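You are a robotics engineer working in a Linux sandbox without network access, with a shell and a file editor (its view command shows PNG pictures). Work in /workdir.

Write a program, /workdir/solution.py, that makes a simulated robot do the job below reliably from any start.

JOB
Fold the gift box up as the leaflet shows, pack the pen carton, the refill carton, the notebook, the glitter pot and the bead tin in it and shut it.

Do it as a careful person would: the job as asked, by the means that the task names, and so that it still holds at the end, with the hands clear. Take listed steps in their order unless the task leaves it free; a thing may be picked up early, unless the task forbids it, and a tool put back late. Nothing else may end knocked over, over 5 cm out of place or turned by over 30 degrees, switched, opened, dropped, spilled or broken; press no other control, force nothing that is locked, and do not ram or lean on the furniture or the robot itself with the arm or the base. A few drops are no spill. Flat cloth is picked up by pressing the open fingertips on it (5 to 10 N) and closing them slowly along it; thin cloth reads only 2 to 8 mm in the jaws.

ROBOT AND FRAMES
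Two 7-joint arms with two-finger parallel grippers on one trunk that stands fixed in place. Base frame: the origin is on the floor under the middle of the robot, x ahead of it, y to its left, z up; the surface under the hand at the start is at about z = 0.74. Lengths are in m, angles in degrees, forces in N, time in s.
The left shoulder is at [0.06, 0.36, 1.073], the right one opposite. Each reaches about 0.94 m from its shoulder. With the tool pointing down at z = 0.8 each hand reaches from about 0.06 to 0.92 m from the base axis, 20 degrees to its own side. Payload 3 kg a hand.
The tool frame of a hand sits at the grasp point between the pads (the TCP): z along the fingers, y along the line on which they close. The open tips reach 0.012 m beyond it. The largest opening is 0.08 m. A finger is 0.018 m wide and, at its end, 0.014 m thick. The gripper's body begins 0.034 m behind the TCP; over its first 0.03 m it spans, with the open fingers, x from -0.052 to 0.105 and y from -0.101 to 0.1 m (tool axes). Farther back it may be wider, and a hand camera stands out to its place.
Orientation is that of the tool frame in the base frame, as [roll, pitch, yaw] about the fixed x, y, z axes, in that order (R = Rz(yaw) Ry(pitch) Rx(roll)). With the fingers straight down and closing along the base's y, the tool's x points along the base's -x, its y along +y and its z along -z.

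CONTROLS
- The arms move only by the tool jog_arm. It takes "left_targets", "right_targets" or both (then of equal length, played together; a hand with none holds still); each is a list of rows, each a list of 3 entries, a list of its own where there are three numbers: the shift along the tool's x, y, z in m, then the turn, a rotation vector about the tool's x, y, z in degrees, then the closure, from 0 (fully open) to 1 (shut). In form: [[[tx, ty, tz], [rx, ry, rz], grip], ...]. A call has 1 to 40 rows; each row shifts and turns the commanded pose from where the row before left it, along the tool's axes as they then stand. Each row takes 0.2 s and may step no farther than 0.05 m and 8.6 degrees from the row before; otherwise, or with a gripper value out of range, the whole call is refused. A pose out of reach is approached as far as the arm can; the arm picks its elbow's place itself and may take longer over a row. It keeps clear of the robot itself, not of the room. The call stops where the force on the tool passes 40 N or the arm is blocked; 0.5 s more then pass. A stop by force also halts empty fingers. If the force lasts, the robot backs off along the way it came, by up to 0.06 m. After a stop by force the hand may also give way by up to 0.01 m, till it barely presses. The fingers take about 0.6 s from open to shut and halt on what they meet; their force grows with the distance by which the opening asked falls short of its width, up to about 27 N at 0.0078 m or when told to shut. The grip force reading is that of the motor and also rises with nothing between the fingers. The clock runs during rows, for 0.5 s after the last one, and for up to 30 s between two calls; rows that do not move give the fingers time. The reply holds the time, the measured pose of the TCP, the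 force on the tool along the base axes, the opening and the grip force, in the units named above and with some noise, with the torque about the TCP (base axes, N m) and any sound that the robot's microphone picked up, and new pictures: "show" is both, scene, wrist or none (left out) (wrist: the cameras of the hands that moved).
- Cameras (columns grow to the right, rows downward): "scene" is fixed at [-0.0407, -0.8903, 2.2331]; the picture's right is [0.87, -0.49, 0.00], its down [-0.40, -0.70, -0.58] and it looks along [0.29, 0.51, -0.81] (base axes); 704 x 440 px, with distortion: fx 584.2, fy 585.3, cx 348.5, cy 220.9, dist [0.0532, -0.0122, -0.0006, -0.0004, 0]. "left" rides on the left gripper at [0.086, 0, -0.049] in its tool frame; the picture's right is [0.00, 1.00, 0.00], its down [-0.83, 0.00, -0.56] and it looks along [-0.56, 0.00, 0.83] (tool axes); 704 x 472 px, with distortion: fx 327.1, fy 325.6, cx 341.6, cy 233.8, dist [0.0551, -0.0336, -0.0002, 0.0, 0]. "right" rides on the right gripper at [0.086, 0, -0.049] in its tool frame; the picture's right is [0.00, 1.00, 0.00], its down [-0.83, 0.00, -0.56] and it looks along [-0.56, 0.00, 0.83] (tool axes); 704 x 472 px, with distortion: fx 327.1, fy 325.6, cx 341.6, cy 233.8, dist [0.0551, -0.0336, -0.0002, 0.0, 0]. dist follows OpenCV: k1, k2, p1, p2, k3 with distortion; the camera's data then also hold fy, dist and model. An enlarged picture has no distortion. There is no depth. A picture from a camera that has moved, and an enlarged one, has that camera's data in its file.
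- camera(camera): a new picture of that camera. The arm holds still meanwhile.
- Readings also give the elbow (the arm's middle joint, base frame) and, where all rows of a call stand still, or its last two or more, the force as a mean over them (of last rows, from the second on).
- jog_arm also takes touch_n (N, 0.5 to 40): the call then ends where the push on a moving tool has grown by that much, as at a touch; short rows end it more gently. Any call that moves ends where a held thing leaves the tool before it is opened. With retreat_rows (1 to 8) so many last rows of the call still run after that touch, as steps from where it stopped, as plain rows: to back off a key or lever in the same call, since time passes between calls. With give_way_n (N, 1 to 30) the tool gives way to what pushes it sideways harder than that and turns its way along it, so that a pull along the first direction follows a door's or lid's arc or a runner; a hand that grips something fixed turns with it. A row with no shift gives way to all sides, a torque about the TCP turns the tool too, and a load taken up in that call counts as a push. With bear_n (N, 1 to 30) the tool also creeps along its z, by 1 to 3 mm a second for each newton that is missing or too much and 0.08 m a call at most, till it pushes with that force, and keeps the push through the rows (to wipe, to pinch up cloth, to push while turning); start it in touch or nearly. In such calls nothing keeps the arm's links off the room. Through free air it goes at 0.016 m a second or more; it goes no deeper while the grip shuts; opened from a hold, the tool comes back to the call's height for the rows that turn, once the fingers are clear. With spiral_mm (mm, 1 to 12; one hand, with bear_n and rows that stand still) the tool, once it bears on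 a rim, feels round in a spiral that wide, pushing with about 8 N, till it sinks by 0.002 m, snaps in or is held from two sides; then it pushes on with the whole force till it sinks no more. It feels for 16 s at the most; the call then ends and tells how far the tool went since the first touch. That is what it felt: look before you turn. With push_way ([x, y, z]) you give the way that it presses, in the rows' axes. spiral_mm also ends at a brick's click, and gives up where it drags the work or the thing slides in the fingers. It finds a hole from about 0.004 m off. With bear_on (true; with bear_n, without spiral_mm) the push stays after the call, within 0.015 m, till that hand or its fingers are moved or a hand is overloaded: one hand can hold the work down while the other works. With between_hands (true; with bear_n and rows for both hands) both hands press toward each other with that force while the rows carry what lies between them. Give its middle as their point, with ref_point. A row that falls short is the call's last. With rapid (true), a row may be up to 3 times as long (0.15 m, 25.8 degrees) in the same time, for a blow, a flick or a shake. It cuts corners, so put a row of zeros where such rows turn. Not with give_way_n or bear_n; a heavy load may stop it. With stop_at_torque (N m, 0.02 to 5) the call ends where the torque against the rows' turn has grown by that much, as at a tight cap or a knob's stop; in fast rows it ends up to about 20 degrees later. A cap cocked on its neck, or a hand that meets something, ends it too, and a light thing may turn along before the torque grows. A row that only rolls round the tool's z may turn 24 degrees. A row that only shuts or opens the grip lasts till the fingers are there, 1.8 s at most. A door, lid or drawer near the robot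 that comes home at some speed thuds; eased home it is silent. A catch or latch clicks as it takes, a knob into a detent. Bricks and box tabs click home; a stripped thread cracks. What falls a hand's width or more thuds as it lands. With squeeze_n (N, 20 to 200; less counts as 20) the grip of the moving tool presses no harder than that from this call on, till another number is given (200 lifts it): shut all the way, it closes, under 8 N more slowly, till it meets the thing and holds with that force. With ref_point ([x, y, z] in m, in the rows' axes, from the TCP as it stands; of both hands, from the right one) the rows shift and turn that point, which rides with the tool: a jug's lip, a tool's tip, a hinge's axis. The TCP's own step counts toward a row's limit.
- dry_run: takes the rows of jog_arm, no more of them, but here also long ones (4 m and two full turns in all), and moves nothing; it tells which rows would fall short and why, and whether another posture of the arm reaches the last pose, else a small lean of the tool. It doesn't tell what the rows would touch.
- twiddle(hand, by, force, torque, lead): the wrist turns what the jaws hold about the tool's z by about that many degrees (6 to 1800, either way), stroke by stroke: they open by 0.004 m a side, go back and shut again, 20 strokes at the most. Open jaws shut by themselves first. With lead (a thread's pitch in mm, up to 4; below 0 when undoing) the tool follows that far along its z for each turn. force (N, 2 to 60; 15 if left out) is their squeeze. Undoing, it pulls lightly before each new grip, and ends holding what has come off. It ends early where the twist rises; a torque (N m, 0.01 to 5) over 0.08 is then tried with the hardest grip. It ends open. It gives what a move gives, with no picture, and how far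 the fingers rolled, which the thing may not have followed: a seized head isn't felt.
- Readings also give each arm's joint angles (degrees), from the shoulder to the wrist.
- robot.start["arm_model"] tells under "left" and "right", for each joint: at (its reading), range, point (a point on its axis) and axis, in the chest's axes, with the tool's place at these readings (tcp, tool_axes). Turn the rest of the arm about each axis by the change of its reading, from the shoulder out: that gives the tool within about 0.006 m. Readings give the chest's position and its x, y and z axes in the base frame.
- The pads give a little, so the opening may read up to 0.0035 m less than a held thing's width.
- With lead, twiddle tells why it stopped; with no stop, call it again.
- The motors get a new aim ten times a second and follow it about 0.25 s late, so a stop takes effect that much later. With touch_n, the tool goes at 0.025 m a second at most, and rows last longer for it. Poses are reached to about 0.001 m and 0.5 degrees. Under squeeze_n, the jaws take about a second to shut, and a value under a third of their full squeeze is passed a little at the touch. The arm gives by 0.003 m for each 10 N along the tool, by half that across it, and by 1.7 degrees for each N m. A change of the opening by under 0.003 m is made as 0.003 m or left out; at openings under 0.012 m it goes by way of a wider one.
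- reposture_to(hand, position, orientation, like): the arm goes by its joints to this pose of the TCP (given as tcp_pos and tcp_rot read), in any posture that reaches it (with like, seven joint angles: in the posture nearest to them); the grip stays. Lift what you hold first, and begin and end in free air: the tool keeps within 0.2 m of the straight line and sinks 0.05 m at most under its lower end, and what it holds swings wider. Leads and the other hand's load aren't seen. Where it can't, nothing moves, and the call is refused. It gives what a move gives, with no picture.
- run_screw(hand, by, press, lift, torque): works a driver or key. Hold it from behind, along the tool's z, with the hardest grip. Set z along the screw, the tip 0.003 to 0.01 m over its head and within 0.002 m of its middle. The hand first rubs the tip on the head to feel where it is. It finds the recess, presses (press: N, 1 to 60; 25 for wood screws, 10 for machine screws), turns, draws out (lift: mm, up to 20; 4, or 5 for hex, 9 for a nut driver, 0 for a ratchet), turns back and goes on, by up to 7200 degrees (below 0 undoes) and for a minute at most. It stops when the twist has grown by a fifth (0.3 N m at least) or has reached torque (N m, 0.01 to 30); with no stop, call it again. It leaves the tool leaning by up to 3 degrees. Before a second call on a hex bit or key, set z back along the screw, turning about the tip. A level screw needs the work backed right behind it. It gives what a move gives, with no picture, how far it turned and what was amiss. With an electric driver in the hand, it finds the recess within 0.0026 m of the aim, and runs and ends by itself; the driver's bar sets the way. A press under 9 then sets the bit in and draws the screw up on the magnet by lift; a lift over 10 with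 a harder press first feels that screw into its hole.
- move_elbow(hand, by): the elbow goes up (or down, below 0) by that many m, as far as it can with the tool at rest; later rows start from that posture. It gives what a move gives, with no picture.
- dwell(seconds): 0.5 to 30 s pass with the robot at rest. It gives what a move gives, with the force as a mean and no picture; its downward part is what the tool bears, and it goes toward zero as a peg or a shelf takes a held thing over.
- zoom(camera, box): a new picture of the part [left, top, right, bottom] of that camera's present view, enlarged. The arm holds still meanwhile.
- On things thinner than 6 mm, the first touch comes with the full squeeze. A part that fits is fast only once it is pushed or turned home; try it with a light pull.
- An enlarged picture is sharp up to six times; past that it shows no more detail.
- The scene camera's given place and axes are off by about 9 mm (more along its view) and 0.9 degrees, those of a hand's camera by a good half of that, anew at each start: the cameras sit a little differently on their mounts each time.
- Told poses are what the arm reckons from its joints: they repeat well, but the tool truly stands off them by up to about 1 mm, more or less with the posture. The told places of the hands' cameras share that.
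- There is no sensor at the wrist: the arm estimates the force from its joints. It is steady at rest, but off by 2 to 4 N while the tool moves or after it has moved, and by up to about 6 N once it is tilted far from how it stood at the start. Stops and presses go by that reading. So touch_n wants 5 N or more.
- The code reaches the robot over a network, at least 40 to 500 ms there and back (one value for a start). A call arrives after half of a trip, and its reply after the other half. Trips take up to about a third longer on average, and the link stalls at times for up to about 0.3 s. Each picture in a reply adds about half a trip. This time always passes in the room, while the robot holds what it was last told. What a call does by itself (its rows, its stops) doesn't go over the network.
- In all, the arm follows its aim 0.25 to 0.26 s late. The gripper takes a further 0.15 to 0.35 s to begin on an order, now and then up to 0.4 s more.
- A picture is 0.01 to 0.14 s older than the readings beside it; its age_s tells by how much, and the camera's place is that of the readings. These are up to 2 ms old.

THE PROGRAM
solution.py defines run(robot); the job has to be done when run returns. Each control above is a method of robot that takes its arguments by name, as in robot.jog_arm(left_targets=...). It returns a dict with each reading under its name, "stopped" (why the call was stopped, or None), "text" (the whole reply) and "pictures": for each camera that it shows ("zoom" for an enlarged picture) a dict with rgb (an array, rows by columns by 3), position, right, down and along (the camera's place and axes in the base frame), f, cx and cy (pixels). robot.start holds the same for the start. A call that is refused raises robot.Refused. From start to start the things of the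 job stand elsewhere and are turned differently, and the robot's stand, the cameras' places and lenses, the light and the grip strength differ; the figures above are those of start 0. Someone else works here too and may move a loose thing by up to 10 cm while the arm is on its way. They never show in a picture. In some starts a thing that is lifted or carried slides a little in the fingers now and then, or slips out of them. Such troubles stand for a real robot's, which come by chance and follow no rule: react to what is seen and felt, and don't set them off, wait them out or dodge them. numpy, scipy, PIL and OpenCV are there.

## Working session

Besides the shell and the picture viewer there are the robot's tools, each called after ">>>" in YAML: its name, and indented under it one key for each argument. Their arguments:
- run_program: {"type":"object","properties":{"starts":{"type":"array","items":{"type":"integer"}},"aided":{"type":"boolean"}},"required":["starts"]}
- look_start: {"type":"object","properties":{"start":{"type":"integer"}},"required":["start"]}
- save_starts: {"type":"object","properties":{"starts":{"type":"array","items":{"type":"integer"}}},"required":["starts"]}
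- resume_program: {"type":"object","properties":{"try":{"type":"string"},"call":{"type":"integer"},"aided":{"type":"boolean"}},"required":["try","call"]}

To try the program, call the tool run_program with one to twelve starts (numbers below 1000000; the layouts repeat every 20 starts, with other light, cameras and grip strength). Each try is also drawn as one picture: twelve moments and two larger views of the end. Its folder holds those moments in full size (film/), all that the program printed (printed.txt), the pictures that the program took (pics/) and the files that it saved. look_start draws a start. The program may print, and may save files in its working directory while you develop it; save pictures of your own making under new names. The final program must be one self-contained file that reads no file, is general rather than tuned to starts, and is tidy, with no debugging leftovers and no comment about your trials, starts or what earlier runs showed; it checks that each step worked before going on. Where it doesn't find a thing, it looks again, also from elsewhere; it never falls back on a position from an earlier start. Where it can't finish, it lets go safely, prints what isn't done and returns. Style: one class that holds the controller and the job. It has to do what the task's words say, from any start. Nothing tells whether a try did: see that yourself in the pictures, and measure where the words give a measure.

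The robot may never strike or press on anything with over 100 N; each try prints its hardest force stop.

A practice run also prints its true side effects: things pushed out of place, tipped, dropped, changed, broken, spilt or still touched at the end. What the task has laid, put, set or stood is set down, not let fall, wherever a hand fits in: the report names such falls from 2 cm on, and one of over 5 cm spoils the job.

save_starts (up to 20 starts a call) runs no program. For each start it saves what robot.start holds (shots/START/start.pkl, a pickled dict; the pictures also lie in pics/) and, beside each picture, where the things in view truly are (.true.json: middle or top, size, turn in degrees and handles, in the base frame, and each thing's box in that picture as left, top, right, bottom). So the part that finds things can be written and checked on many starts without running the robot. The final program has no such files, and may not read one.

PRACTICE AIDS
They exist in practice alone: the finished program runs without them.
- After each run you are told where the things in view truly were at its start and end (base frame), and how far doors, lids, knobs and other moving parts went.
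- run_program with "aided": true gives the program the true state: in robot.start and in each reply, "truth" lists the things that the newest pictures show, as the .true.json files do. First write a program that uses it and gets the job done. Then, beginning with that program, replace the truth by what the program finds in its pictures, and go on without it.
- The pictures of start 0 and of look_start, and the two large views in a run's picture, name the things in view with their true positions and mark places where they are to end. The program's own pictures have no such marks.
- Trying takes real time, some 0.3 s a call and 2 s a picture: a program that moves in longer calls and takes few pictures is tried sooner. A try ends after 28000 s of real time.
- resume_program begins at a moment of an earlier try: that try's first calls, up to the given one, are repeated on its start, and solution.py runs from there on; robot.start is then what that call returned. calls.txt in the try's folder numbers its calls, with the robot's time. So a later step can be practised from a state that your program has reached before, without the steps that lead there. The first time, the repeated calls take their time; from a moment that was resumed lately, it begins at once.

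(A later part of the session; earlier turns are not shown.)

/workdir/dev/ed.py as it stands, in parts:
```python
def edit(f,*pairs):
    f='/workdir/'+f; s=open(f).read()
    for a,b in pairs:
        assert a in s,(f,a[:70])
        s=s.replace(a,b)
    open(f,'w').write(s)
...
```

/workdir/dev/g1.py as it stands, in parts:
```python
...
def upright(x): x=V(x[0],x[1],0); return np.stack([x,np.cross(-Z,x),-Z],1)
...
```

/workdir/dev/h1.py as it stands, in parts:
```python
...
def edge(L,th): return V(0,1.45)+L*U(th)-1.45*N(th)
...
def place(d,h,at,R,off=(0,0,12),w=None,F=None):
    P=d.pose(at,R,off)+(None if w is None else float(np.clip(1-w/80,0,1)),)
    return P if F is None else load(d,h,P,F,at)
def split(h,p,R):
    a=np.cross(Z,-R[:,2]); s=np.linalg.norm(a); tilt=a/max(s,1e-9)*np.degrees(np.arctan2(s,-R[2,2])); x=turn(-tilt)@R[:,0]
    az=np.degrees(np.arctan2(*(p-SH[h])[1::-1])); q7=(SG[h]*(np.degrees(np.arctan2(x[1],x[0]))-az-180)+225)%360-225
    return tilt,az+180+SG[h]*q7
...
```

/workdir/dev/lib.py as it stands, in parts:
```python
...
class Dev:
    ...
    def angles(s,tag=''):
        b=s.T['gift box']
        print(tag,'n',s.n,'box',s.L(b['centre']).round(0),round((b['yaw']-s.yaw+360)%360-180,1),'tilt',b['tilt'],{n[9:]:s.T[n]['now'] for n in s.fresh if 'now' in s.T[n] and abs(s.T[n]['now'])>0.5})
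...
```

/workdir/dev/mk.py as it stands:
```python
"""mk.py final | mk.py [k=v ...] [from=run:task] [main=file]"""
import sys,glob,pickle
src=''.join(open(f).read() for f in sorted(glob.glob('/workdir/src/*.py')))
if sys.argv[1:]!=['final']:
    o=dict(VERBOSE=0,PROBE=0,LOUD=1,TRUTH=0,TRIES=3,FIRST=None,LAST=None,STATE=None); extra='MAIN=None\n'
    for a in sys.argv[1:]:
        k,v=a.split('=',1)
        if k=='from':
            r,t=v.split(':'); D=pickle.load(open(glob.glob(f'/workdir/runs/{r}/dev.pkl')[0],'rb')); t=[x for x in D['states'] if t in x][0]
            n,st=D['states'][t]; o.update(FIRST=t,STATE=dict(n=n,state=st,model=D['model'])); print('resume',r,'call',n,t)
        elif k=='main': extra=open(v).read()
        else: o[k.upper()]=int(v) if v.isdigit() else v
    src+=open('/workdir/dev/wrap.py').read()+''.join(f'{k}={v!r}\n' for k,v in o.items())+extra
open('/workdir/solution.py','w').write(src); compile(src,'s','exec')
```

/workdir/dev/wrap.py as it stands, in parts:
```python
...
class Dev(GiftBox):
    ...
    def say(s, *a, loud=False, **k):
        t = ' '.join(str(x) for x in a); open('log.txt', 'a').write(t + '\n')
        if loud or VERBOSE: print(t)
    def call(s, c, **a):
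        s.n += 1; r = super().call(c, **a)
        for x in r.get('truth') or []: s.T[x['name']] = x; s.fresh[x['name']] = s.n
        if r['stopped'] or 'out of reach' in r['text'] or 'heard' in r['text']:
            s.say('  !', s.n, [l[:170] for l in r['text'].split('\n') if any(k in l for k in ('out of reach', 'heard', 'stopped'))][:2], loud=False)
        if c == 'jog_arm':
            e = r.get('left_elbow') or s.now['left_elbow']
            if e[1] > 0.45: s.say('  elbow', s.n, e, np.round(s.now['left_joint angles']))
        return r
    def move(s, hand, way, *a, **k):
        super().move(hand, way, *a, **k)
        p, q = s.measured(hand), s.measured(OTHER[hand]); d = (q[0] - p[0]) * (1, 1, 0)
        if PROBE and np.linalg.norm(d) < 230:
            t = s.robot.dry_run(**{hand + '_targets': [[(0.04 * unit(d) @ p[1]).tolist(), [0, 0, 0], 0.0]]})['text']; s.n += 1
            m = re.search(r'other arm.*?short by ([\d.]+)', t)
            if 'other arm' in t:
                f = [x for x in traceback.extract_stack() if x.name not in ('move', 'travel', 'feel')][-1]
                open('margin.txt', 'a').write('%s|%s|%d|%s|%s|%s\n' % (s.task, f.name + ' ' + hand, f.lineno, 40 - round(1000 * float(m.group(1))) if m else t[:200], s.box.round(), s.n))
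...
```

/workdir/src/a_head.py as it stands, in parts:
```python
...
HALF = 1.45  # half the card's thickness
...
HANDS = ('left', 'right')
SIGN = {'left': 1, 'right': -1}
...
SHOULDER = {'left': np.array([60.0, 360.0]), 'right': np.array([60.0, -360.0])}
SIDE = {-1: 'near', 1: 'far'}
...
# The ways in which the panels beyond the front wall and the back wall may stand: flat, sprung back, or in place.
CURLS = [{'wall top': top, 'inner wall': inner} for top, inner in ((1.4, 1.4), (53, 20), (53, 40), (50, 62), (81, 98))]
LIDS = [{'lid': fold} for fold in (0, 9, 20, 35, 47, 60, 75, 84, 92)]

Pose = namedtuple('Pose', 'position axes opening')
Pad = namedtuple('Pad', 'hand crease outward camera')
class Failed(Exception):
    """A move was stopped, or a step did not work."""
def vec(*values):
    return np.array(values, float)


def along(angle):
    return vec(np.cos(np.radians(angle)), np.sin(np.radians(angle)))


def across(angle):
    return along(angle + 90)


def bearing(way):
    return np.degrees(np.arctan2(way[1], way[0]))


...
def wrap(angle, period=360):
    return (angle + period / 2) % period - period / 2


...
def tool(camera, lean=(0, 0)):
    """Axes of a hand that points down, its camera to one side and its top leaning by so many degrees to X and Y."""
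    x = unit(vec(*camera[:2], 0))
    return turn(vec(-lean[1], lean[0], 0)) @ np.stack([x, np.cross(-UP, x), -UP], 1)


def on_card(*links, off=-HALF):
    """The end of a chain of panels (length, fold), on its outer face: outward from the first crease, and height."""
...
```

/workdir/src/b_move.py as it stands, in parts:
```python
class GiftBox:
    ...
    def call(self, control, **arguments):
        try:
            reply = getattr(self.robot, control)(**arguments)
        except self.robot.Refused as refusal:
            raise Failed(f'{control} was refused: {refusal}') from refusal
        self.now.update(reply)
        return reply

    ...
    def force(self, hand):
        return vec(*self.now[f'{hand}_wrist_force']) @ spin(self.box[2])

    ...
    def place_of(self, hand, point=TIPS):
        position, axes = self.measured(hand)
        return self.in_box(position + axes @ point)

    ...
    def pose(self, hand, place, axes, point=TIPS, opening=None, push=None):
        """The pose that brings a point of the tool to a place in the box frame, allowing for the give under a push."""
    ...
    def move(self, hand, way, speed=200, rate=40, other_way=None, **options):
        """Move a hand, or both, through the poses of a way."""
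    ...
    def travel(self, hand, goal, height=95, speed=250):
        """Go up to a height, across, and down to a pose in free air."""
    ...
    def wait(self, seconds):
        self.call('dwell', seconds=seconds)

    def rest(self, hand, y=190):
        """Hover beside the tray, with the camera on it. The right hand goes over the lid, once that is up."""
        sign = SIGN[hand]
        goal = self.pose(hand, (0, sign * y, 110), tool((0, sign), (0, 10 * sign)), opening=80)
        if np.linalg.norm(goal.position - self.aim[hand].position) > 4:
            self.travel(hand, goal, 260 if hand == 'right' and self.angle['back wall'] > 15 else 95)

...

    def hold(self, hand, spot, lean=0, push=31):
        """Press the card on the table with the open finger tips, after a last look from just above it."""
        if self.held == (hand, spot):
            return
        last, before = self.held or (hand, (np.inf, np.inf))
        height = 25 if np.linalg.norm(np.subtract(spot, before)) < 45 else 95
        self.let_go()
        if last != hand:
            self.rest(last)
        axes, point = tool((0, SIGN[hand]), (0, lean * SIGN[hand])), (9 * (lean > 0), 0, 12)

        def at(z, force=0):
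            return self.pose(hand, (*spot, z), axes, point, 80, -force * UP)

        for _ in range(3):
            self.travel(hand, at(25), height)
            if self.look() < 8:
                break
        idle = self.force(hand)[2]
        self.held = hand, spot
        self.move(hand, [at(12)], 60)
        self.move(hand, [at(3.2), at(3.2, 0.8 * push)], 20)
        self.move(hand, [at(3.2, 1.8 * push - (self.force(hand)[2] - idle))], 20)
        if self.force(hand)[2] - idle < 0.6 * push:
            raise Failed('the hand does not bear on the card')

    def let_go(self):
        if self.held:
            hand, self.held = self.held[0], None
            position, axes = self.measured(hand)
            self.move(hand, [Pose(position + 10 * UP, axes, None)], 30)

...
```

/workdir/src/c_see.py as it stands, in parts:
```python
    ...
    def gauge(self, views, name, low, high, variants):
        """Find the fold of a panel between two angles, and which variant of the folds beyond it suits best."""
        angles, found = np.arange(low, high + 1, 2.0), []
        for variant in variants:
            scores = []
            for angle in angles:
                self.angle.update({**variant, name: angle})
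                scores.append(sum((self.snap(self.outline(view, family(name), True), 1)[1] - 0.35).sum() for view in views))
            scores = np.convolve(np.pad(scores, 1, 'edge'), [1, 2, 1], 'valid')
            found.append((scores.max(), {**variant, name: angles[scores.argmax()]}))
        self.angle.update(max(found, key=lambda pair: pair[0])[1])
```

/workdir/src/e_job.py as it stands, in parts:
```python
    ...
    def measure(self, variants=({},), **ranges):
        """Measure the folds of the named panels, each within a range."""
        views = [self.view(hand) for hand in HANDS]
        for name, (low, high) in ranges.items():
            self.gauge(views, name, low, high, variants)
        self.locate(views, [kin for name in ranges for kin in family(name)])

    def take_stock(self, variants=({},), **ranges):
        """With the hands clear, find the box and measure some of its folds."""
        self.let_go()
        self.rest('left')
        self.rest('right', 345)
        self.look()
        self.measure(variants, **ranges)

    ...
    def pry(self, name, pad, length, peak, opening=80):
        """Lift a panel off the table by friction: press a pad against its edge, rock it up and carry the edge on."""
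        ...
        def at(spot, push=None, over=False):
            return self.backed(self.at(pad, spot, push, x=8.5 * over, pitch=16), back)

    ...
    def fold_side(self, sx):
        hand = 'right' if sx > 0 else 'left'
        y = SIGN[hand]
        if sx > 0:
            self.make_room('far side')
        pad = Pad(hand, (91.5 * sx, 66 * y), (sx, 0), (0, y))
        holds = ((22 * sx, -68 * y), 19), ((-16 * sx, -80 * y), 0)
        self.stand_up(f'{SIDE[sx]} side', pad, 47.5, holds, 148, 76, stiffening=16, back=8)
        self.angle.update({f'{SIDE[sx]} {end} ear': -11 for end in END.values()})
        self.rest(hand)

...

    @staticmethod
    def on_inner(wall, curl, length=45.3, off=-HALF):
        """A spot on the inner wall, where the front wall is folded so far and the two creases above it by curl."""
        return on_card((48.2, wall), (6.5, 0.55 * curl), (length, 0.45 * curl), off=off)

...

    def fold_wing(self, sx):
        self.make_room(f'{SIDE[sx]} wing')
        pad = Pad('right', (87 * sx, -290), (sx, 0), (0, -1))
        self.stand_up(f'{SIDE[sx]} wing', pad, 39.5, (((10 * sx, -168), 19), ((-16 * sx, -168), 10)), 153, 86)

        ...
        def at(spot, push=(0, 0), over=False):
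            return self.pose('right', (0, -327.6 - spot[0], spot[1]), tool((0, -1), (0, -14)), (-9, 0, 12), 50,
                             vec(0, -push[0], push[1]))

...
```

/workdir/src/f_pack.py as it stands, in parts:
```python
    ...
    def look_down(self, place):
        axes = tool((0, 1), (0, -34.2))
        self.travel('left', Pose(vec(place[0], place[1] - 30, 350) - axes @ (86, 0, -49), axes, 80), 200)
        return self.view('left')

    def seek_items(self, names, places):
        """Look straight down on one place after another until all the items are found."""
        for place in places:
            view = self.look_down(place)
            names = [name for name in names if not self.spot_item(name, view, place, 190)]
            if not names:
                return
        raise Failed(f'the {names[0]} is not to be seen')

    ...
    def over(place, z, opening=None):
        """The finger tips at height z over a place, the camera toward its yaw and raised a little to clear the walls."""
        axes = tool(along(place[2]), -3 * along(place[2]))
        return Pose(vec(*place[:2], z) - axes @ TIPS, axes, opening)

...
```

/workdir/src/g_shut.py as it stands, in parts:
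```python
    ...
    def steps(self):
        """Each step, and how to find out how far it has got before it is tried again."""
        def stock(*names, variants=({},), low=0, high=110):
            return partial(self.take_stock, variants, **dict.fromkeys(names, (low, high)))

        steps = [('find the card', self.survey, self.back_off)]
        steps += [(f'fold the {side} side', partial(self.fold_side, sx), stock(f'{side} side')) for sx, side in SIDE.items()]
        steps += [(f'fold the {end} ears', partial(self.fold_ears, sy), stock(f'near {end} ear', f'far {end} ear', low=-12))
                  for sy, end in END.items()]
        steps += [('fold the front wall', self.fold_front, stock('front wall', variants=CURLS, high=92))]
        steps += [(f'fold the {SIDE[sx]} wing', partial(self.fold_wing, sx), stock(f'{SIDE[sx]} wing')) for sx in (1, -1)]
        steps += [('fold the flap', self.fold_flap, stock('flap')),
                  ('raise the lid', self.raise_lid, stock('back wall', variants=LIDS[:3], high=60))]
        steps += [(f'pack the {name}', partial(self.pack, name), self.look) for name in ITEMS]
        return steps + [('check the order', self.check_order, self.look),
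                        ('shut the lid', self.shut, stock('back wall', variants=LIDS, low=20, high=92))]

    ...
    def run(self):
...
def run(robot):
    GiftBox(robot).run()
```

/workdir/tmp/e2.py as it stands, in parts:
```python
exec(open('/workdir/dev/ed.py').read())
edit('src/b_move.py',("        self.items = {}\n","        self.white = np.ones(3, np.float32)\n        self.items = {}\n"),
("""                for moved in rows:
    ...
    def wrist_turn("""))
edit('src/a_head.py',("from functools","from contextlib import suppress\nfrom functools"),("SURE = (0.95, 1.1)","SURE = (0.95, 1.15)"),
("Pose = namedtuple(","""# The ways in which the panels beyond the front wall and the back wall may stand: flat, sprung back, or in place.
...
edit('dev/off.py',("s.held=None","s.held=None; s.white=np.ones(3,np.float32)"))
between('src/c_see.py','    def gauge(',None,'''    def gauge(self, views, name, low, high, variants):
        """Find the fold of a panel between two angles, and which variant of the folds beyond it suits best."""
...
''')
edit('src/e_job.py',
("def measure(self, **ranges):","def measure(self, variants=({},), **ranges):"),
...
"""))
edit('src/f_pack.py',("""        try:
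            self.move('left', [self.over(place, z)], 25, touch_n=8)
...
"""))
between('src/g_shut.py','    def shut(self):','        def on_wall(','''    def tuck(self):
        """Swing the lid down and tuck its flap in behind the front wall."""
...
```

View /workdir/tmp/m.png

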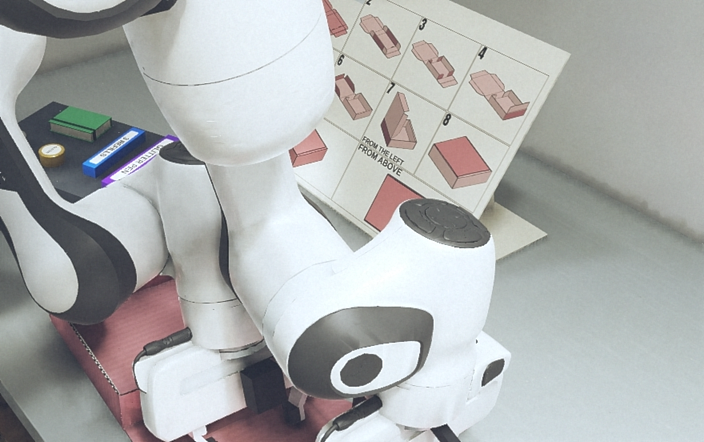

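```bash
cd /workdir; cat dev/ed.py; cat > tmp/e1.py <<'E'
exec(open('dev/ed.py').read())
edit('src/a_head.py',
("""CURLS = [{'wall top': top, 'inner wall': inner} for top, inner in ((1.4, 1.4), (53, 20), (53, 40), (50, 62), (81, 98))]
""", """LATCHED = {'front wall': 89.5, 'wall top': 86, 'inner wall': 93}
CURLS = [{'wall top': top, 'inner wall': inner} for top, inner in (
    (1.4, 1.4), (12, 3), (25, 10), (28, 24), (50, 5), (53, 20), (53, 40), (50, 62))] + [LATCHED]
"""))
edit('src/c_see.py',
("self.angle.update({**variant, name: angle})", "self.angle.update({name: angle, **variant})"),
("found.append((scores.max(), {**variant, name: angles[scores.argmax()]}))", "found.append((scores.max(), {name: angles[scores.argmax()], **variant}))"))
s=open('src/e_job.py').read()
a=s.index("    @staticmethod\n    def on_inner"); b=s.index("    def fold_wing")
s=s[:a]+'''    def on_inner(self, wall, curl, length=45.3, off=-HALF):
        """A spot on the inner wall, where the front wall is folded so far and the two creases above it by curl more."""
        top, inner = self.angle['wall top'] + 0.55 * curl, self.angle['inner wall'] + 0.45 * curl
        return on_card((48.2, wall), (6.5, top), (length, inner), off=off)

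    def gauge_front(self, variants=({},)):
        """Measure the front wall from above: from the side, the camera would see it edge on."""
        self.travel('left', self.pose('left', (0, 150, 130), tool((-1, 0)), opening=48), 130)
        self.measure(variants, **{'front wall': (0, 62)})

    def take_stock_of_front(self):
        self.take_stock(CURLS, **{'front wall': (0, 62)})
        self.gauge_front(CURLS)

    def raise_front(self, pad):
        """Crease the front wall, so that it stays half way up."""
        for _ in range(7):
            if self.angle['front wall'] < 8:
                self.pry('front wall', pad, 100.9, 57)
        inner, start = self.on_inner, self.angle['front wall']
        if start < 8:
            raise Failed('the front wall does not come off the table')
        back = partial(self.at, pad, opening=14, y=-21)
        self.travel('left', back(inner(start, -3) + (9, -12)), 100)
        way = [back(inner(wall, (wall - start) / 5 - 3) + (3, -12)) for wall in np.arange(start, 56, 6)]
        way += [back(inner(wall, 11, length), (-2, 0)) for wall, length in ((62, 32), (70, 31), (78, 30), (85, 30))]
        self.move('left', way, 80)
        self.wait(4)
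        self.move('left', [back(inner(wall, 1, 32)) for wall in (75, 65, 55, 47)] + [back((85, 80))], 80)
        self.gauge_front()
        if self.angle['front wall'] < 35:
            raise Failed('the front wall does not stay up')

    def roll_front(self, pad):
        """Roll the inner wall over the ears, with the end of one finger on its edge."""
        start, bent = self.angle['front wall'], self.angle['wall top'] + self.angle['inner wall']

        def on_edge(wall, curl, lean=28, push=0, gap=0):
            lean = np.clip(90 - start - bent / 2, 0, lean)
            spot = self.on_inner(wall, max(curl - bent, min(curl, 20) - 3), off=-HALF * (curl > 45))
            way = along(90 - 1.2 * lean)
            return self.at(pad, spot + gap * way, -push * way, 48, y=-31, lean=lean)

        self.travel('left', on_edge(start, 3, gap=8), 110, 150)
        self.move('left', [on_edge(start, 3), on_edge(start + 2, 8, push=9)], 20)
        self.move('left', [on_edge(*row) for row in (
            (start + 4, 13, 28, 9), (60, 20, 27, 8), (65, 30, 23, 7), (70, 40, 19, 6), (75, 50, 14, 5), (80, 60, 9, 5),
            (84, 70, 4, 5), (86, 80, 0, 5))], 40)

    def latch(self, pad):
        """Swing the inner wall against the ears with one pad, and press its tabs into the floor with the palm.

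        A pinch would lock the two walls together and keep the tabs from riding up over the floor.
        """
        inner = partial(self.at, pad, opening=48, y=-24)
        spots = [spot for spot in ((-38, 55), (-37, 49), (-36, 44), (-35, 40)) if spot[1] < self.place_of('left')[2]]
        self.move('left', [inner(spot, (0, -6)) for spot in spots] + [inner((-33.5, 32), (3, -5))], 25, touch_n=15)
        self.move('left', [inner((out, z), push) for out, z, *push in (
            (-27, 24, 4, -3), (-22, 23, 6, 0), (-18, 25, 8, 1), (-14, 26, 9, 1), (-10, 26, 10, 1))], 30)
        for push in (12, 17, 8):
            way = [inner((-7.5, z), (push, -down)) for z, down in ((26, 0), (9, 8), (6, 15), (6, 26), (6, 26))]
            self.move('left', way, 20)
            if 'click' in self.now['text']:
                break
        self.move('left', [inner((-12, 10)), inner((-20, 14)), inner((-20, 70))], 60)

    def fold_front(self):
        pad = Pad('left', (0, 96.5), (0, 1), (-1, 0))
        if self.angle['front wall'] < 70:
            self.hold('right', (0, -78))
            if self.angle['front wall'] < 35:
                self.raise_front(pad)
            self.roll_front(pad)
            self.latch(pad)
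            self.gauge_front(CURLS)
        if self.angle['front wall'] < 70:
            raise Failed('the tabs of the inner wall do not hold')
        self.angle.update({f'{side} {part}': 89.5 for side in SIDE.values() for part in ('side', 'front ear')}, **LATCHED)
        self.let_go()
        self.rest('right', 345)

'''+s[b:]
open('src/e_job.py','w').write(s)
edit('src/e_job.py',
("pad = Pad(hand, (91.5 * sx, 66 * y), (sx, 0), (0, y))\n        holds = ((22 * sx, -68 * y), 19), ((-16 * sx, -80 * y), 0)",
 "pad = Pad(hand, (91.5 * sx, (68 - 2 * sx) * y), (sx, 0), (0, y))\n        holds = ((22 * sx, -68 * y), 22), ((-16 * sx, -80 * y), 0)"),
("(((10 * sx, -168), 19), ((-16 * sx, -168), 10))", "(((10 * sx, -165), 23), ((-16 * sx, -168), 10))"))
edit('src/f_pack.py',
("""        axes = tool((0, 1), (0, -34.2))
        self.travel('left', Pose(vec(place[0], place[1] - 30, 350) - axes @ (86, 0, -49), axes, 80), 200)
""", """        \"\"\"A picture from above a place: straight down where the arm reaches so far, else with the hand upright.\"\"\"
        x, y, axes = place[0], min(place[1], 380), tool((0, 1), (0, -34.2))
        if np.linalg.norm(vec(x, y - 200) - SHOULDER['left']) < 700:
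            self.travel('left', Pose(vec(x, y - 30, 350) - axes @ (86, 0, -49), axes, 80), 200)
        else:
            self.travel('left', self.over(vec(x, y + 30, 90), 180, 80), 190)
"""),
("Look straight down on one place", "Look down on one place"))
edit('src/g_shut.py', ("stock('front wall', variants=CURLS, high=92))]", "self.take_stock_of_front)]"))
E
python3 tmp/e1.py; python3 dev/mock.py 2>&1 | tail -5; ls -d runs/*start19 runs/*start39 runs/*start59 runs/*start79 2>/dev/null; for d in runs/*start39 runs/*start59; do echo $d; grep -E "^fold|FAILED|^end" $d/log.txt 2>/dev/null | cut -c1-100 | head -5; done
```

```text
def edit(f,*pairs):
    f='/workdir/'+f; s=open(f).read()
    for a,b in pairs:
        assert a in s,(f,a[:70])
        s=s.replace(a,b)
    open(f,'w').write(s)
def between(f,a,b,new):
    f='/workdir/'+f; s=open(f).read(); i=s.index(a); j=s.index(b,i+1) if b else len(s); open(f,'w').write(s[:i]+new+s[j:])
find the card 19 36 | fold the near side 51 50 | fold the far side 95 66 | fold the back ears 113 37 | fold the front ears 134 41 | fold the front wall 172 67 | fold the far wing 203 50 | fold the near wing 235 48 | fold the flap 260 43 | raise the lid 281 48 | pack the pen carton 301 31 | pack the refill carton 319 28 | pack the notebook 332 22 | pack the glitter pot 345 22 | pack the bead tin 358 23 | check the order 360 3 | shut the lid 393 59 | The box is folded, packed and shut.
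673.0000000000014
runs/085_start39
runs/087_start59
runs/091_start79
runs/085_start39
runs/087_start59
fold the near side 19 55 rt 159
FAILED fold the near side 42 a pose of the right hand is out of reach
end 270 MB 43 83 rt 272
```

```bash
cd /workdir; cat runs/087_start59/log.txt | cut -c1-220; head -c 1500 runs/085_start39/printed.txt; cat > tmp/main.py <<'E'
def MAIN(d):
    mv = d.move
    def logged(hand, way, *a, **kw):
        try: mv(hand, way, *a, **kw)
        finally:
            if d.task and 'side' in d.task: d.say(d.n, hand[0], np.round(d.now['left_joint angles']).astype(int), np.round(1000*np.array(d.now['left_elbow'])).astype(int), np.round(d.now['right_joint angles']).astype(int), np.round(1000*np.array(d.now['right_elbow'])).astype(int))
    d.move = logged
    Dev.run(d)
E
python3 dev/mk.py truth=0 probe=1 tries=1 "last=fold the far side" main=tmp/main.py
```

```text
find the card 0 0 rt 0
  room [88.5 77.5 78.7] box [ 359.8 -163.8    5.9] [-0.2 -0.8 -0.1] edge 218.0 board [540. 182.   8.] leaf [ 606. -300.    6.] foot 231 [10.  10.   9.9 10.   9.8  9.9  9.6  8.9]
fold the near side 19 55 rt 159
  look 22 d0.7 [-0.2 -0.1 -0.2] 269 0.79  
  look 28 d0.5 [ 0.4 -0.3 -0.3] 79 0.59  
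  look 37 d1.8 [-0.8 -0.9  0.4] 115 0.65 {'ns': (14, 14), 'nfe': (-1, 0), 'nbe': (0, 0)} 
  look 41 d0.5 [-0.2 -1.3  0.4] 114 0.73  
  ! 42 ['right hand out of reach, approached as far as the arm can: row 2 (row 2: the arm would meet the other arm; short by 0.003 m and 0.0 degrees)']
FAILED fold the near side 42 a pose of the right hand is out of reach
  back off 42
  ! 43 ['left hand out of reach, approached as far as the arm can: row 1 (row 1: the arm would meet the other arm; short by 0.013 m and 0.0 degrees)']
^^
  File "solution.py", line 1282, in run
    while steps and self.attempt(*steps[0]):
                    ~~~~~~~~~~~~^^^^^^^^^^^
  File "solution.py", line 1356, in attempt
    return super().attempt(task, logged)
           ~~~~~~~~~~~~~~~^^^^^^^^^^^^^^
  File "solution.py", line 1277, in attempt
    self.back_off()
    ~~~~~~~~~~~~~^^
  File "solution.py", line 1358, in back_off
    s.say('  back off', s.n); super().back_off()
                              ~~~~~~~~~~~~~~~~^^
  File "solution.py", line 1257, in back_off
    self.move(hand, [self.shifted(hand, UP * max(20, 120 - self.aim[hand].position[2]))], 80)
    ~~~~~~~~~^^^^^^^^^^^^^^^^^^^^^^^^^^^^^^^^^^^^^^^^^^^^^^^^^^^^^^^^^^^^^^^^^^^^^^^^^^^^^^^^
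  File "solution.py", line 282, in move
    raise Failed(reply['stopped'] or f'a pose of the {hand} hand is out of reach')
<run_path>.Failed: a pose of the left hand is out of reach

end 270 MB 43 83 rt 272
  call 17 stopped in row 7 (left hand): the arm was blocked; the commanded pose 
```

>>> run_program:
  starts: [79]
  aided: true

```text
start 79: the program ran to its end; ended at 0 s after 0 calls; force stops 0; side effects: none; picture: runs/094_start79/film.png
truly, at the start (base frame, m): gift box middle [0.36, -0.163, 0.741], turned -174.0 degrees; pen carton middle [0.435, 0.169, 0.768], turned 96.0 degrees; gift box inside top [0.36, -0.165, 0.743], turned -174.0 degrees; refill carton middle [0.493, 0.167, 0.766], turned 99.0 degrees; notebook middle [0.591, 0.142, 0.766], turned 102.0 degrees; glitter pot middle [0.553, 0.231, 0.767], turned 98.0 degrees; bead tin middle [0.627, 0.242, 0.767], turned 98.0 degrees; gift box leaflet middle [0.701, -0.287, 0.873], turned -84.0 degrees; order board middle [0.539, 0.184, 0.749], turned 98.0 degrees; gift box left side middle [0.475, -0.151, 0.741], turned to 0.0 degrees (shut 90.0, open 0.0); gift box left back ear middle [0.487, -0.271, 0.741], turned to 0.0 degrees (shut 90.0, open 0.0); gift box left front ear middle [0.462, -0.029, 0.741], turned to -0.0 degrees (shut 90.0, open 0.0); gift box left lid wing middle [0.489, -0.39, 0.741], turned to 0.0 degrees (shut 90.0, open 0.0); gift box back wall middle [0.372, -0.283, 0.741], turned to -0.0 degrees (shut 90.0, open 0.0); gift box front wall middle [0.347, -0.043, 0.741], turned to -0.0 degrees (shut 90.0, open 0.0); gift box lid middle [0.384, -0.398, 0.741], turned to 0.0 degrees (shut 90.0, open 0.0)
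truly, at the end (base frame, m): gift box middle [0.36, -0.163, 0.741], turned -174.0 degrees; pen carton middle [0.435, 0.169, 0.768], turned 96.0 degrees; gift box inside top [0.36, -0.165, 0.743], turned -174.0 degrees; refill carton middle [0.493, 0.167, 0.766], turned 99.0 degrees; notebook middle [0.591, 0.142, 0.766], turned 102.0 degrees; glitter pot middle [0.553, 0.231, 0.767], turned 98.0 degrees; bead tin middle [0.627, 0.242, 0.767], turned 98.0 degrees; gift box leaflet middle [0.701, -0.287, 0.873], turned -84.0 degrees; order board middle [0.539, 0.184, 0.749], turned 98.0 degrees; gift box left side middle [0.475, -0.151, 0.741], turned to 0.0 degrees (shut 90.0, open 0.0); gift box left back ear middle [0.487, -0.271, 0.741], turned to 0.0 degrees (shut 90.0, open 0.0); gift box left front ear middle [0.462, -0.029, 0.741], turned to -0.0 degrees (shut 90.0, open 0.0); gift box left lid wing middle [0.489, -0.39, 0.741], turned to 0.0 degrees (shut 90.0, open 0.0); gift box back wall middle [0.372, -0.283, 0.741], turned to -0.0 degrees (shut 90.0, open 0.0); gift box front wall middle [0.347, -0.043, 0.741], turned to -0.0 degrees (shut 90.0, open 0.0); gift box lid middle [0.384, -0.398, 0.741], turned to 0.0 degrees (shut 90.0, open 0.0)
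truly, parts that move: gift box left side turns from 90 (shut) to 0 (open) degrees: 0 at the start, 0 to 0 on the way, 0 at the end; gift box left back ear turns from 90 (shut) to 0 (open) degrees: 0 at the start, 0 to 0 on the way, 0 at the end; gift box left front ear turns from 90 (shut) to 0 (open) degrees: -0 at the start, -0 to -0 on the way, -0 at the end; gift box left lid wing turns from 90 (shut) to 0 (open) degrees: 0 at the start, 0 to 0 on the way, 0 at the end; gift box back wall turns from 90 (shut) to 0 (open) degrees: -0 at the start, -0 to -0 on the way, -0 at the end; gift box front wall turns from 90 (shut) to 0 (open) degrees: -0 at the start, -0 to -0 on the way, -0 at the end; gift box lid turns from 90 (shut) to 0 (open) degrees: 0 at the start, 0 to 0 on the way, 0 at the end
s[task] = (s.n, pickle.dumps({k: ({h: tuple(p) for h, p in v.items()} if k == 'aim' else v) for k, v in s.__dict__.items() if k not in ('robot', 'now', 'n', 'T', 'fresh', 'log', 'ilog', 'states', 'lines', 't0')}))
                           ~~~~~~~~~~~~^^^^^^^^^^^^^^^^^^^^^^^^^^^^^^^^^^^^^^^^^^^^^^^^^^^^^^^^^^^^^^^^^^^^^^^^^^^^^^^^^^^^^^^^^^^^^^^^^^^^^^^^^^^^^^^^^^^^^^^^^^^^^^^^^^^^^^^^^^^^^^^^^^^^^^^^^^^^^^^^^^^^^^^^^^^^^^^^^^^^^^^^
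AttributeError: Can't get local object 'MAIN.<locals>.logged'

end 86 MB 0 0 rt 0
```

```bash
cd /workdir; python3 - <<'E'
exec(open('dev/ed.py').read())
edit('dev/wrap.py', ("""        super().move(hand, way, *a, **k)
""", """        try: super().move(hand, way, *a, **k)
        finally: open('joints.txt', 'a').write('%s|%d|%s|%s\\n' % (s.task, s.n, hand[0], '|'.join(' '.join('%d' % x for x in s.now[h + '_joint angles']) + '|' + ' '.join('%d' % (1000 * x) for x in s.now[h + '_elbow']) + '|' + ' '.join('%.0f' % x for x in s.force(h)) for h in HANDS)))
"""))
E
python3 dev/mk.py truth=0 probe=1 tries=1 "last=fold the far side"
```

```text
(no output)
```

>>> run_program:
  starts: [79]
  aided: true

```text
start 79: the program ran to its end; ended at 111 s after 60 calls; force stops 0; side effects: gift box is still touched; gift box right side is still touched; picture: runs/095_start79/film.png
truly, at the start (base frame, m): gift box middle [0.36, -0.163, 0.741], turned -174.0 degrees; pen carton middle [0.435, 0.169, 0.768], turned 96.0 degrees; gift box inside top [0.36, -0.165, 0.743], turned -174.0 degrees; refill carton middle [0.493, 0.167, 0.766], turned 99.0 degrees; notebook middle [0.591, 0.142, 0.766], turned 102.0 degrees; glitter pot middle [0.553, 0.231, 0.767], turned 98.0 degrees; bead tin middle [0.627, 0.242, 0.767], turned 98.0 degrees; gift box leaflet middle [0.701, -0.287, 0.873], turned -84.0 degrees; order board middle [0.539, 0.184, 0.749], turned 98.0 degrees; gift box left side middle [0.475, -0.151, 0.741], turned to 0.0 degrees (shut 90.0, open 0.0); gift box left back ear middle [0.487, -0.271, 0.741], turned to 0.0 degrees (shut 90.0, open 0.0); gift box left front ear middle [0.462, -0.029, 0.741], turned to -0.0 degrees (shut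 90.0, open 0.0); gift box left lid wing middle [0.489, -0.39, 0.741], turned to 0.0 degrees (shut 90.0, open 0.0); gift box back wall middle [0.372, -0.283, 0.741], turned to -0.0 degrees (shut 90.0, open 0.0); gift box front wall middle [0.347, -0.043, 0.741], turned to -0.0 degrees (shut 90.0, open 0.0); gift box lid middle [0.384, -0.398, 0.741], turned to 0.0 degrees (shut 90.0, open 0.0)
truly, at the end (base frame, m): gift box middle [0.361, -0.163, 0.741], turned -175.0 degrees; pen carton middle [0.435, 0.169, 0.768], turned 96.0 degrees; gift box inside top [0.361, -0.165, 0.743], turned -175.0 degrees; bead tin middle [0.627, 0.242, 0.767], turned 98.0 degrees; gift box back wall middle [0.371, -0.284, 0.741], turned to 0.2 degrees (shut 90.0, open 0.0); gift box right front ear middle [0.244, -0.05, 0.76], turned to -0.0 degrees (shut 90.0, open 0.0); gift box right side middle [0.254, -0.172, 0.76], turned to 50.4 degrees (shut 90.0, open 0.0); gift box front wall middle [0.351, -0.043, 0.742], turned to 0.0 degrees (shut 90.0, open 0.0); gift box left back ear middle [0.486, -0.273, 0.742], turned to 0.2 degrees (shut 90.0, open 0.0); gift box wall top middle [0.348, -0.016, 0.742], turned to -0.0 degrees (shut 90.0, open 0.0); gift box right back ear middle [0.265, -0.292, 0.76], turned to 0.1 degrees (shut 90.0, open 0.0); gift box left side middle [0.476, -0.153, 0.742], turned to 0.1 degrees (shut 90.0, open 0.0); gift box inner wall middle [0.346, 0.011, 0.742], turned to -0.0 degrees (shut 90.0, open 0.0); gift box lid middle [0.381, -0.399, 0.742], turned to -0.2 degrees (shut 90.0, open 0.0); gift box left lid wing middle [0.487, -0.393, 0.742], turned to -0.0 degrees (shut 90.0, open 0.0); gift box right lid wing middle [0.276, -0.411, 0.742], turned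 to 0.0 degrees (shut 90.0, open 0.0)
truly, parts that move: gift box left side turns from 90 (shut) to 0 (open) degrees: 0 at the start, 0 to 0.1 on the way, 0.1 at the end; gift box left back ear turns from 90 (shut) to 0 (open) degrees: 0 at the start, 0 to 0.2 on the way, 0.2 at the end; gift box left front ear turns from 90 (shut) to 0 (open) degrees: -0 at the start, -0 to -0 on the way, -0 at the end; gift box left lid wing turns from 90 (shut) to 0 (open) degrees: 0 at the start, 0 to 0 on the way, -0 at the end; gift box back wall turns from 90 (shut) to 0 (open) degrees: -0 at the start, -0 to 0.3 on the way, 0.2 at the end; gift box front wall turns from 90 (shut) to 0 (open) degrees: -0 at the start, -0 to -0 on the way, 0 at the end; gift box lid turns from 90 (shut) to 0 (open) degrees: 0 at the start, -0.2 to 0 on the way, -0.2 at the end; gift box inner wall turns from 90 (shut) to 0 (open) degrees: 0 at the start, 0 to 0 on the way, -0 at the end
  room box [ 358.9 -162.6    5.9] [-1.1  0.4 -0.1] edge 216.0 board [538. 184.   8.] leaf [ 608. -298.    7.] foot 231 [10.  10.   9.9  9.8  9.8  9.9 10.   9.9]
FAILED fold the near side 60 a pose of the left hand is out of reach
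end 269 MB 60 111 rt 177
```

```bash
cd /workdir; d=$(ls -d runs/*_start79 | tail -1); cut -d'|' -f2- $d/joints.txt; cat $d/margin.txt; cut -c1-200 $d/log.txt
```

```text
1|l|9 6 1 102 6 104 10|176 339 1377|-0 -2 1|13 9 5 91 10 111 19|188 -323 1371|-1 -1 -2
4|l|7 -15 0 140 0 55 7|55 359 1400|2 -0 1|13 9 5 91 10 111 19|188 -322 1371|-2 -0 -1
5|r|7 -15 0 140 0 55 7|55 359 1400|3 0 -0|13 -8 16 166 6 21 80|88 -330 1397|-0 2 1
7|r|7 -15 0 140 0 55 7|55 359 1400|3 0 -1|18 -30 -5 167 -3 42 2|-20 -395 1388|-2 1 -0
9|r|7 -15 0 140 0 55 7|55 359 1400|3 -1 0|24 -12 -29 170 -16 21 -73|78 -396 1397|-2 -1 0
11|r|7 -15 0 140 0 55 7|54 360 1399|3 -1 -1|8 -15 -18 139 -5 55 -5|52 -388 1398|-3 1 -0
12|l|26 12 26 140 -11 29 92|170 264 1366|0 -2 -1|8 -15 -18 139 -5 55 -5|52 -388 1398|-2 2 3
14|l|19 13 39 124 -11 46 8|169 266 1366|-1 -2 1|8 -15 -18 139 -5 55 -5|52 -388 1398|-2 2 2
16|l|21 39 43 108 -36 47 -62|269 217 1280|1 -1 2|8 -15 -18 139 -5 55 -5|52 -388 1398|-2 2 2
18|l|-11 7 58 155 1 13 -38|153 307 1380|-0 -1 1|8 -15 -18 139 -5 55 -5|52 -388 1398|-3 1 2
19|r|-11 7 58 155 1 13 -38|153 307 1380|-2 -1 -0|33 -13 -39 170 3 22 -103|78 -410 1394|-1 -0 1
20|r|-11 6 58 155 1 13 -39|152 307 1382|-1 -0 1|86 19 -56 161 94 35 -155|139 -215 1354|-4 0 0
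23|r|-11 6 58 155 1 13 -39|153 307 1381|-1 -0 1|84 23 -53 159 98 38 -157|144 -196 1342|-4 1 -0
24|r|-11 6 58 155 1 13 -39|153 307 1381|-1 -0 1|82 26 -51 158 100 40 -159|148 -184 1333|-3 2 25
25|r|-11 6 58 155 1 13 -39|153 307 1381|-1 -0 1|82 26 -51 158 100 40 -159|148 -184 1333|-3 3 30
26|l|37 32 25 132 -42 22 20|223 193 1300|1 0 1|82 26 -51 158 100 40 -159|148 -184 1333|-1 1 32
30|l|37 32 25 132 -43 22 20|222 192 1301|1 -0 1|82 26 -51 158 100 40 -159|148 -184 1333|-2 1 34
32|l|38 33 23 132 -44 22 22|223 185 1296|1 -1 5|82 26 -51 158 100 40 -159|148 -184 1333|-2 1 33
34|l|38 33 23 132 -44 21 22|224 187 1295|-4 2 7|82 26 -51 158 100 40 -159|148 -184 1333|-1 1 33
36|l|63 32 -7 134 -70 -8 50|177 151 1296|-5 -0 2|82 26 -51 158 100 40 -159|148 -184 1333|-1 1 29
38|l|49 33 5 133 -70 -4 35|210 171 1292|-7 1 2|82 26 -51 158 100 40 -159|148 -184 1333|-0 1 30
40|l|39 30 15 136 -63 0 26|223 199 1306|-9 1 -2|82 26 -51 158 101 40 -159|150 -184 1332|-1 1 33
42|l|39 25 15 141 -63 0 27|206 212 1323|0 -1 2|82 26 -51 158 101 40 -159|150 -184 1332|-1 1 33
46|r|39 25 15 141 -63 0 27|207 212 1325|-0 -1 2|83 23 -53 159 98 38 -157|146 -199 1344|-3 -0 -2
48|r|39 25 15 141 -63 0 27|207 212 1325|0 -1 2|93 29 -56 156 77 25 -129|116 -159 1324|-4 0 -0
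52|r|39 25 15 141 -63 0 27|207 212 1325|-0 -1 2|90 32 -52 154 81 25 -132|123 -148 1313|-3 0 1
54|r|39 25 15 141 -63 0 27|207 212 1325|-0 -1 1|89 34 -50 153 84 26 -134|126 -137 1302|-2 2 27
56|r|39 25 15 141 -63 0 27|207 212 1325|-0 -1 1|89 34 -50 153 84 26 -134|126 -137 1302|-1 1 33
58|l|48 32 5 136 -65 -6 34|211 174 1296|0 0 0|89 34 -50 153 84 26 -134|126 -137 1302|-1 1 33
60|l|31 28 21 139 -58 1 22|232 220 1313|-5 -2 -0|89 34 -50 153 84 26 -134|126 -137 1302|-0 1 33
find the card 0 0 rt 0
  room box [ 358.9 -162.6    5.9] [-1.1  0.4 -0.1] edge 216.0 board [538. 184.   8.] leaf [ 608. -298.    7.] foot 231 [10.  10.   9.9  9.8  9.8  9.9 10.   9.9]
fold the near side 19 61 rt 85
  look 22 d0.4 [-0.9  0.8 -0.1] 258 0.82  
  look 29 d0.5 [-1.4  0.6 -0.1] 72 0.59  
  look 45 d4.0 [-1.5 -0.1 -0. ] 132 0.71 {'ns': (9, 10), 'nfe': (0, 0), 'nbe': (0, 0)} 
  look 51 d0.7 [-1.2 -0.3  0.1] 161 0.93  
  ! 60 ['left hand out of reach, approached as far as the arm can: row 11 (row 11: the arm would meet the other arm; short by 0.003 m and 0.0 degrees)']
FAILED fold the near side 60 a pose of the left hand is out of reach
end 269 MB 60 111 rt 177
cat: runs/095_start79/margin.txt: No such file or directory
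```

```bash
cd /workdir; python3 - <<'E'
exec(open('dev/ed.py').read())
edit('src/b_move.py', ("""    def hold(self, hand, spot""", """    def raise_elbow(self, hand):
        \"\"\"Close to the trunk, an arm swings its elbow in toward the other arm. Bring it back up.\"\"\"
        inward = -SIGN[hand] * across(bearing(self.aim[hand].position[:2] - SHOULDER[hand]))
        if (1000 * vec(*self.now[f'{hand}_elbow'][:2]) - SHOULDER[hand]) @ inward > 70:
            with suppress(Failed):
                self.call('move_elbow', hand=hand, by=0.1)

    def hold(self, hand, spot"""),
("""            self.travel(hand, at(25), height)
""", """            self.travel(hand, at(25), height)
            self.raise_elbow(hand)
"""))
edit('dev/wrap.py', ("        if c == 'jog_arm':\n", "        if c == 'move_elbow': s.say('  elbow up', s.n, a['hand'], r[a['hand'] + '_elbow'], r['text'].split('\\n')[0][:150])\n        if c == 'jog_arm':\n"))
E
python3 dev/mk.py truth=0 probe=1 tries=1 "last=fold the front ears" "from=095_start79:near side"
```

```text
resume 095_start79 call 19 fold the near side
```

>>> resume_program:
  try: "095_start79"
  call: 19
  aided: true

```text
start 79: the program ran to its end; ended at 115 s after 43 calls; force stops 0; side effects: gift box is still touched; gift box right side is still touched; picture: runs/096_start79/film.png
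truly, at the start (base frame, m): gift box middle [0.36, -0.163, 0.741], turned -174.0 degrees; pen carton middle [0.435, 0.169, 0.768], turned 96.0 degrees; gift box inside top [0.36, -0.165, 0.743], turned -174.0 degrees; refill carton middle [0.493, 0.167, 0.766], turned 99.0 degrees; notebook middle [0.591, 0.142, 0.766], turned 102.0 degrees; glitter pot middle [0.553, 0.231, 0.767], turned 98.0 degrees; bead tin middle [0.627, 0.242, 0.767], turned 98.0 degrees; gift box leaflet middle [0.701, -0.287, 0.873], turned -84.0 degrees; order board middle [0.539, 0.184, 0.749], turned 98.0 degrees; gift box left side middle [0.475, -0.151, 0.741], turned to 0.0 degrees (shut 90.0, open 0.0); gift box left back ear middle [0.487, -0.271, 0.741], turned to 0.0 degrees (shut 90.0, open 0.0); gift box left front ear middle [0.462, -0.029, 0.741], turned to -0.0 degrees (shut 90.0, open 0.0); gift box left lid wing middle [0.489, -0.39, 0.741], turned to 0.0 degrees (shut 90.0, open 0.0); gift box back wall middle [0.372, -0.283, 0.741], turned to -0.0 degrees (shut 90.0, open 0.0); gift box front wall middle [0.347, -0.043, 0.741], turned to -0.0 degrees (shut 90.0, open 0.0); gift box lid middle [0.384, -0.398, 0.741], turned to 0.0 degrees (shut 90.0, open 0.0)
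truly, at the end (base frame, m): gift box middle [0.361, -0.163, 0.741], turned -175.0 degrees; gift box inside top [0.361, -0.165, 0.743], turned -175.0 degrees; glitter pot middle [0.553, 0.231, 0.767], turned 98.0 degrees; bead tin middle [0.627, 0.242, 0.767], turned 98.0 degrees; gift box back wall middle [0.371, -0.284, 0.741], turned to 0.2 degrees (shut 90.0, open 0.0); gift box right front ear middle [0.249, -0.05, 0.764], turned to -0.0 degrees (shut 90.0, open 0.0); gift box right side middle [0.26, -0.172, 0.764], turned to 66.4 degrees (shut 90.0, open 0.0); gift box front wall middle [0.35, -0.043, 0.742], turned to 0.0 degrees (shut 90.0, open 0.0); gift box wall top middle [0.348, -0.016, 0.742], turned to 0.0 degrees (shut 90.0, open 0.0); gift box left back ear middle [0.486, -0.273, 0.742], turned to 0.1 degrees (shut 90.0, open 0.0); gift box right back ear middle [0.271, -0.292, 0.763], turned to 0.1 degrees (shut 90.0, open 0.0); gift box inner wall middle [0.346, 0.011, 0.742], turned to -0.0 degrees (shut 90.0, open 0.0); gift box left side middle [0.476, -0.153, 0.742], turned to 0.1 degrees (shut 90.0, open 0.0); gift box lid middle [0.381, -0.399, 0.742], turned to -0.2 degrees (shut 90.0, open 0.0); gift box left lid wing middle [0.487, -0.393, 0.742], turned to -0.0 degrees (shut 90.0, open 0.0); gift box right lid wing middle [0.276, -0.411, 0.742], turned to 0.0 degrees (shut 90.0, open 0.0)
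truly, parts that move: gift box left side turns from 90 (shut) to 0 (open) degrees: 0 at the start, 0 to 0.1 on the way, 0.1 at the end; gift box left back ear turns from 90 (shut) to 0 (open) degrees: 0 at the start, 0 to 0.1 on the way, 0.1 at the end; gift box left front ear turns from 90 (shut) to 0 (open) degrees: -0 at the start, -0 to -0 on the way, -0 at the end; gift box left lid wing turns from 90 (shut) to 0 (open) degrees: 0 at the start, 0 to 0 on the way, -0 at the end; gift box back wall turns from 90 (shut) to 0 (open) degrees: -0 at the start, -0 to 0.2 on the way, 0.2 at the end; gift box front wall turns from 90 (shut) to 0 (open) degrees: -0 at the start, -0 to -0 on the way, 0 at the end; gift box lid turns from 90 (shut) to 0 (open) degrees: 0 at the start, -0.2 to 0 on the way, -0.2 at the end; gift box inner wall turns from 90 (shut) to 0 (open) degrees: 0 at the start, 0 to 0 on the way, -0 at the end
FAILED fold the near side 62 a pose of the left hand is out of reach
end 103 MB 62 115 rt 98
```

```bash
cd /workdir; d=$(ls -d runs/*_start79 | tail -1); cut -d'|' -f2,3,5,7,8,9 $d/joints.txt | awk 'NR<=22 || NR%4==0'; cat $d/margin.txt; cut -c1-200 $d/log.txt
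```

```text
20|r|152 307 1381|86 19 -56 161 94 35 -155|139 -215 1355|-4 0 0
24|r|152 307 1382|79 21 -49 159 97 35 -158|152 -209 1347|-3 2 -1
25|r|153 307 1380|77 24 -47 158 99 37 -160|157 -197 1338|-1 2 26
26|r|153 307 1380|77 24 -47 158 99 37 -160|157 -197 1338|-2 2 30
27|l|223 193 1302|77 24 -47 158 99 37 -160|157 -197 1338|0 1 30
31|l|222 192 1300|77 24 -47 158 99 37 -160|157 -197 1338|0 1 30
33|l|224 186 1297|77 24 -47 158 99 37 -160|157 -197 1338|0 1 30
35|l|225 187 1296|77 24 -47 158 99 37 -160|157 -197 1338|1 1 29
37|l|180 154 1295|77 24 -47 158 100 37 -160|157 -197 1338|3 0 29
39|l|212 171 1292|77 24 -47 158 100 37 -160|157 -197 1338|3 1 29
41|l|224 199 1305|77 24 -47 158 100 37 -159|157 -197 1338|3 0 29
43|l|210 215 1324|77 24 -47 158 100 37 -160|157 -197 1338|3 -0 29
47|r|210 215 1324|78 20 -48 159 97 35 -158|154 -213 1348|-3 2 0
49|r|210 215 1324|87 26 -51 156 73 21 -127|131 -176 1333|-4 -0 1
54|r|210 215 1324|44 17 -12 159 48 5 -111|196 -251 1349|-2 -0 2
56|r|210 215 1324|40 20 -7 158 52 3 -114|207 -248 1341|2 2 29
58|r|210 215 1324|40 20 -7 158 52 3 -114|207 -248 1341|2 2 30
60|l|209 174 1297|40 20 -7 158 52 3 -114|207 -248 1341|2 2 30
62|l|241 229 1310|40 20 -7 158 52 3 -114|209 -249 1342|3 -0 29
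fold the near side|sweep left|881|24|[ 359. -163.    5.]|61
fold the near side 19 61 rt 0
  ! 21 ['right hand out of reach, approached as far as the arm can: row 1']
  elbow up 21 right [0.1468, -0.2301, 1.36] time_s: 65.4
  look 23 d0.5 [-0.9  0.9 -0.1] 258 0.81  
  look 30 d0.4 [-1.2  0.7 -0.1] 73 0.59  
  look 46 d3.0 [-1.1  0.5  0.2] 133 0.72 {'ns': (12, 13), 'nfe': (0, 0), 'nbe': (0, 0)} 
  ! 51 ['right hand out of reach, approached as far as the arm can: row 1']
  elbow up 51 right [0.1819, -0.2574, 1.3581] time_s: 101.6
  look 53 d0.9 [-0.9  0.4  0.3] 159 0.93  
  ! 62 ['left hand out of reach, approached as far as the arm can: row 14 (row 14: the arm would meet the other arm; short by 0.004 m and 0.0 degrees)']
FAILED fold the near side 62 a pose of the left hand is out of reach
end 103 MB 62 115 rt 98
```

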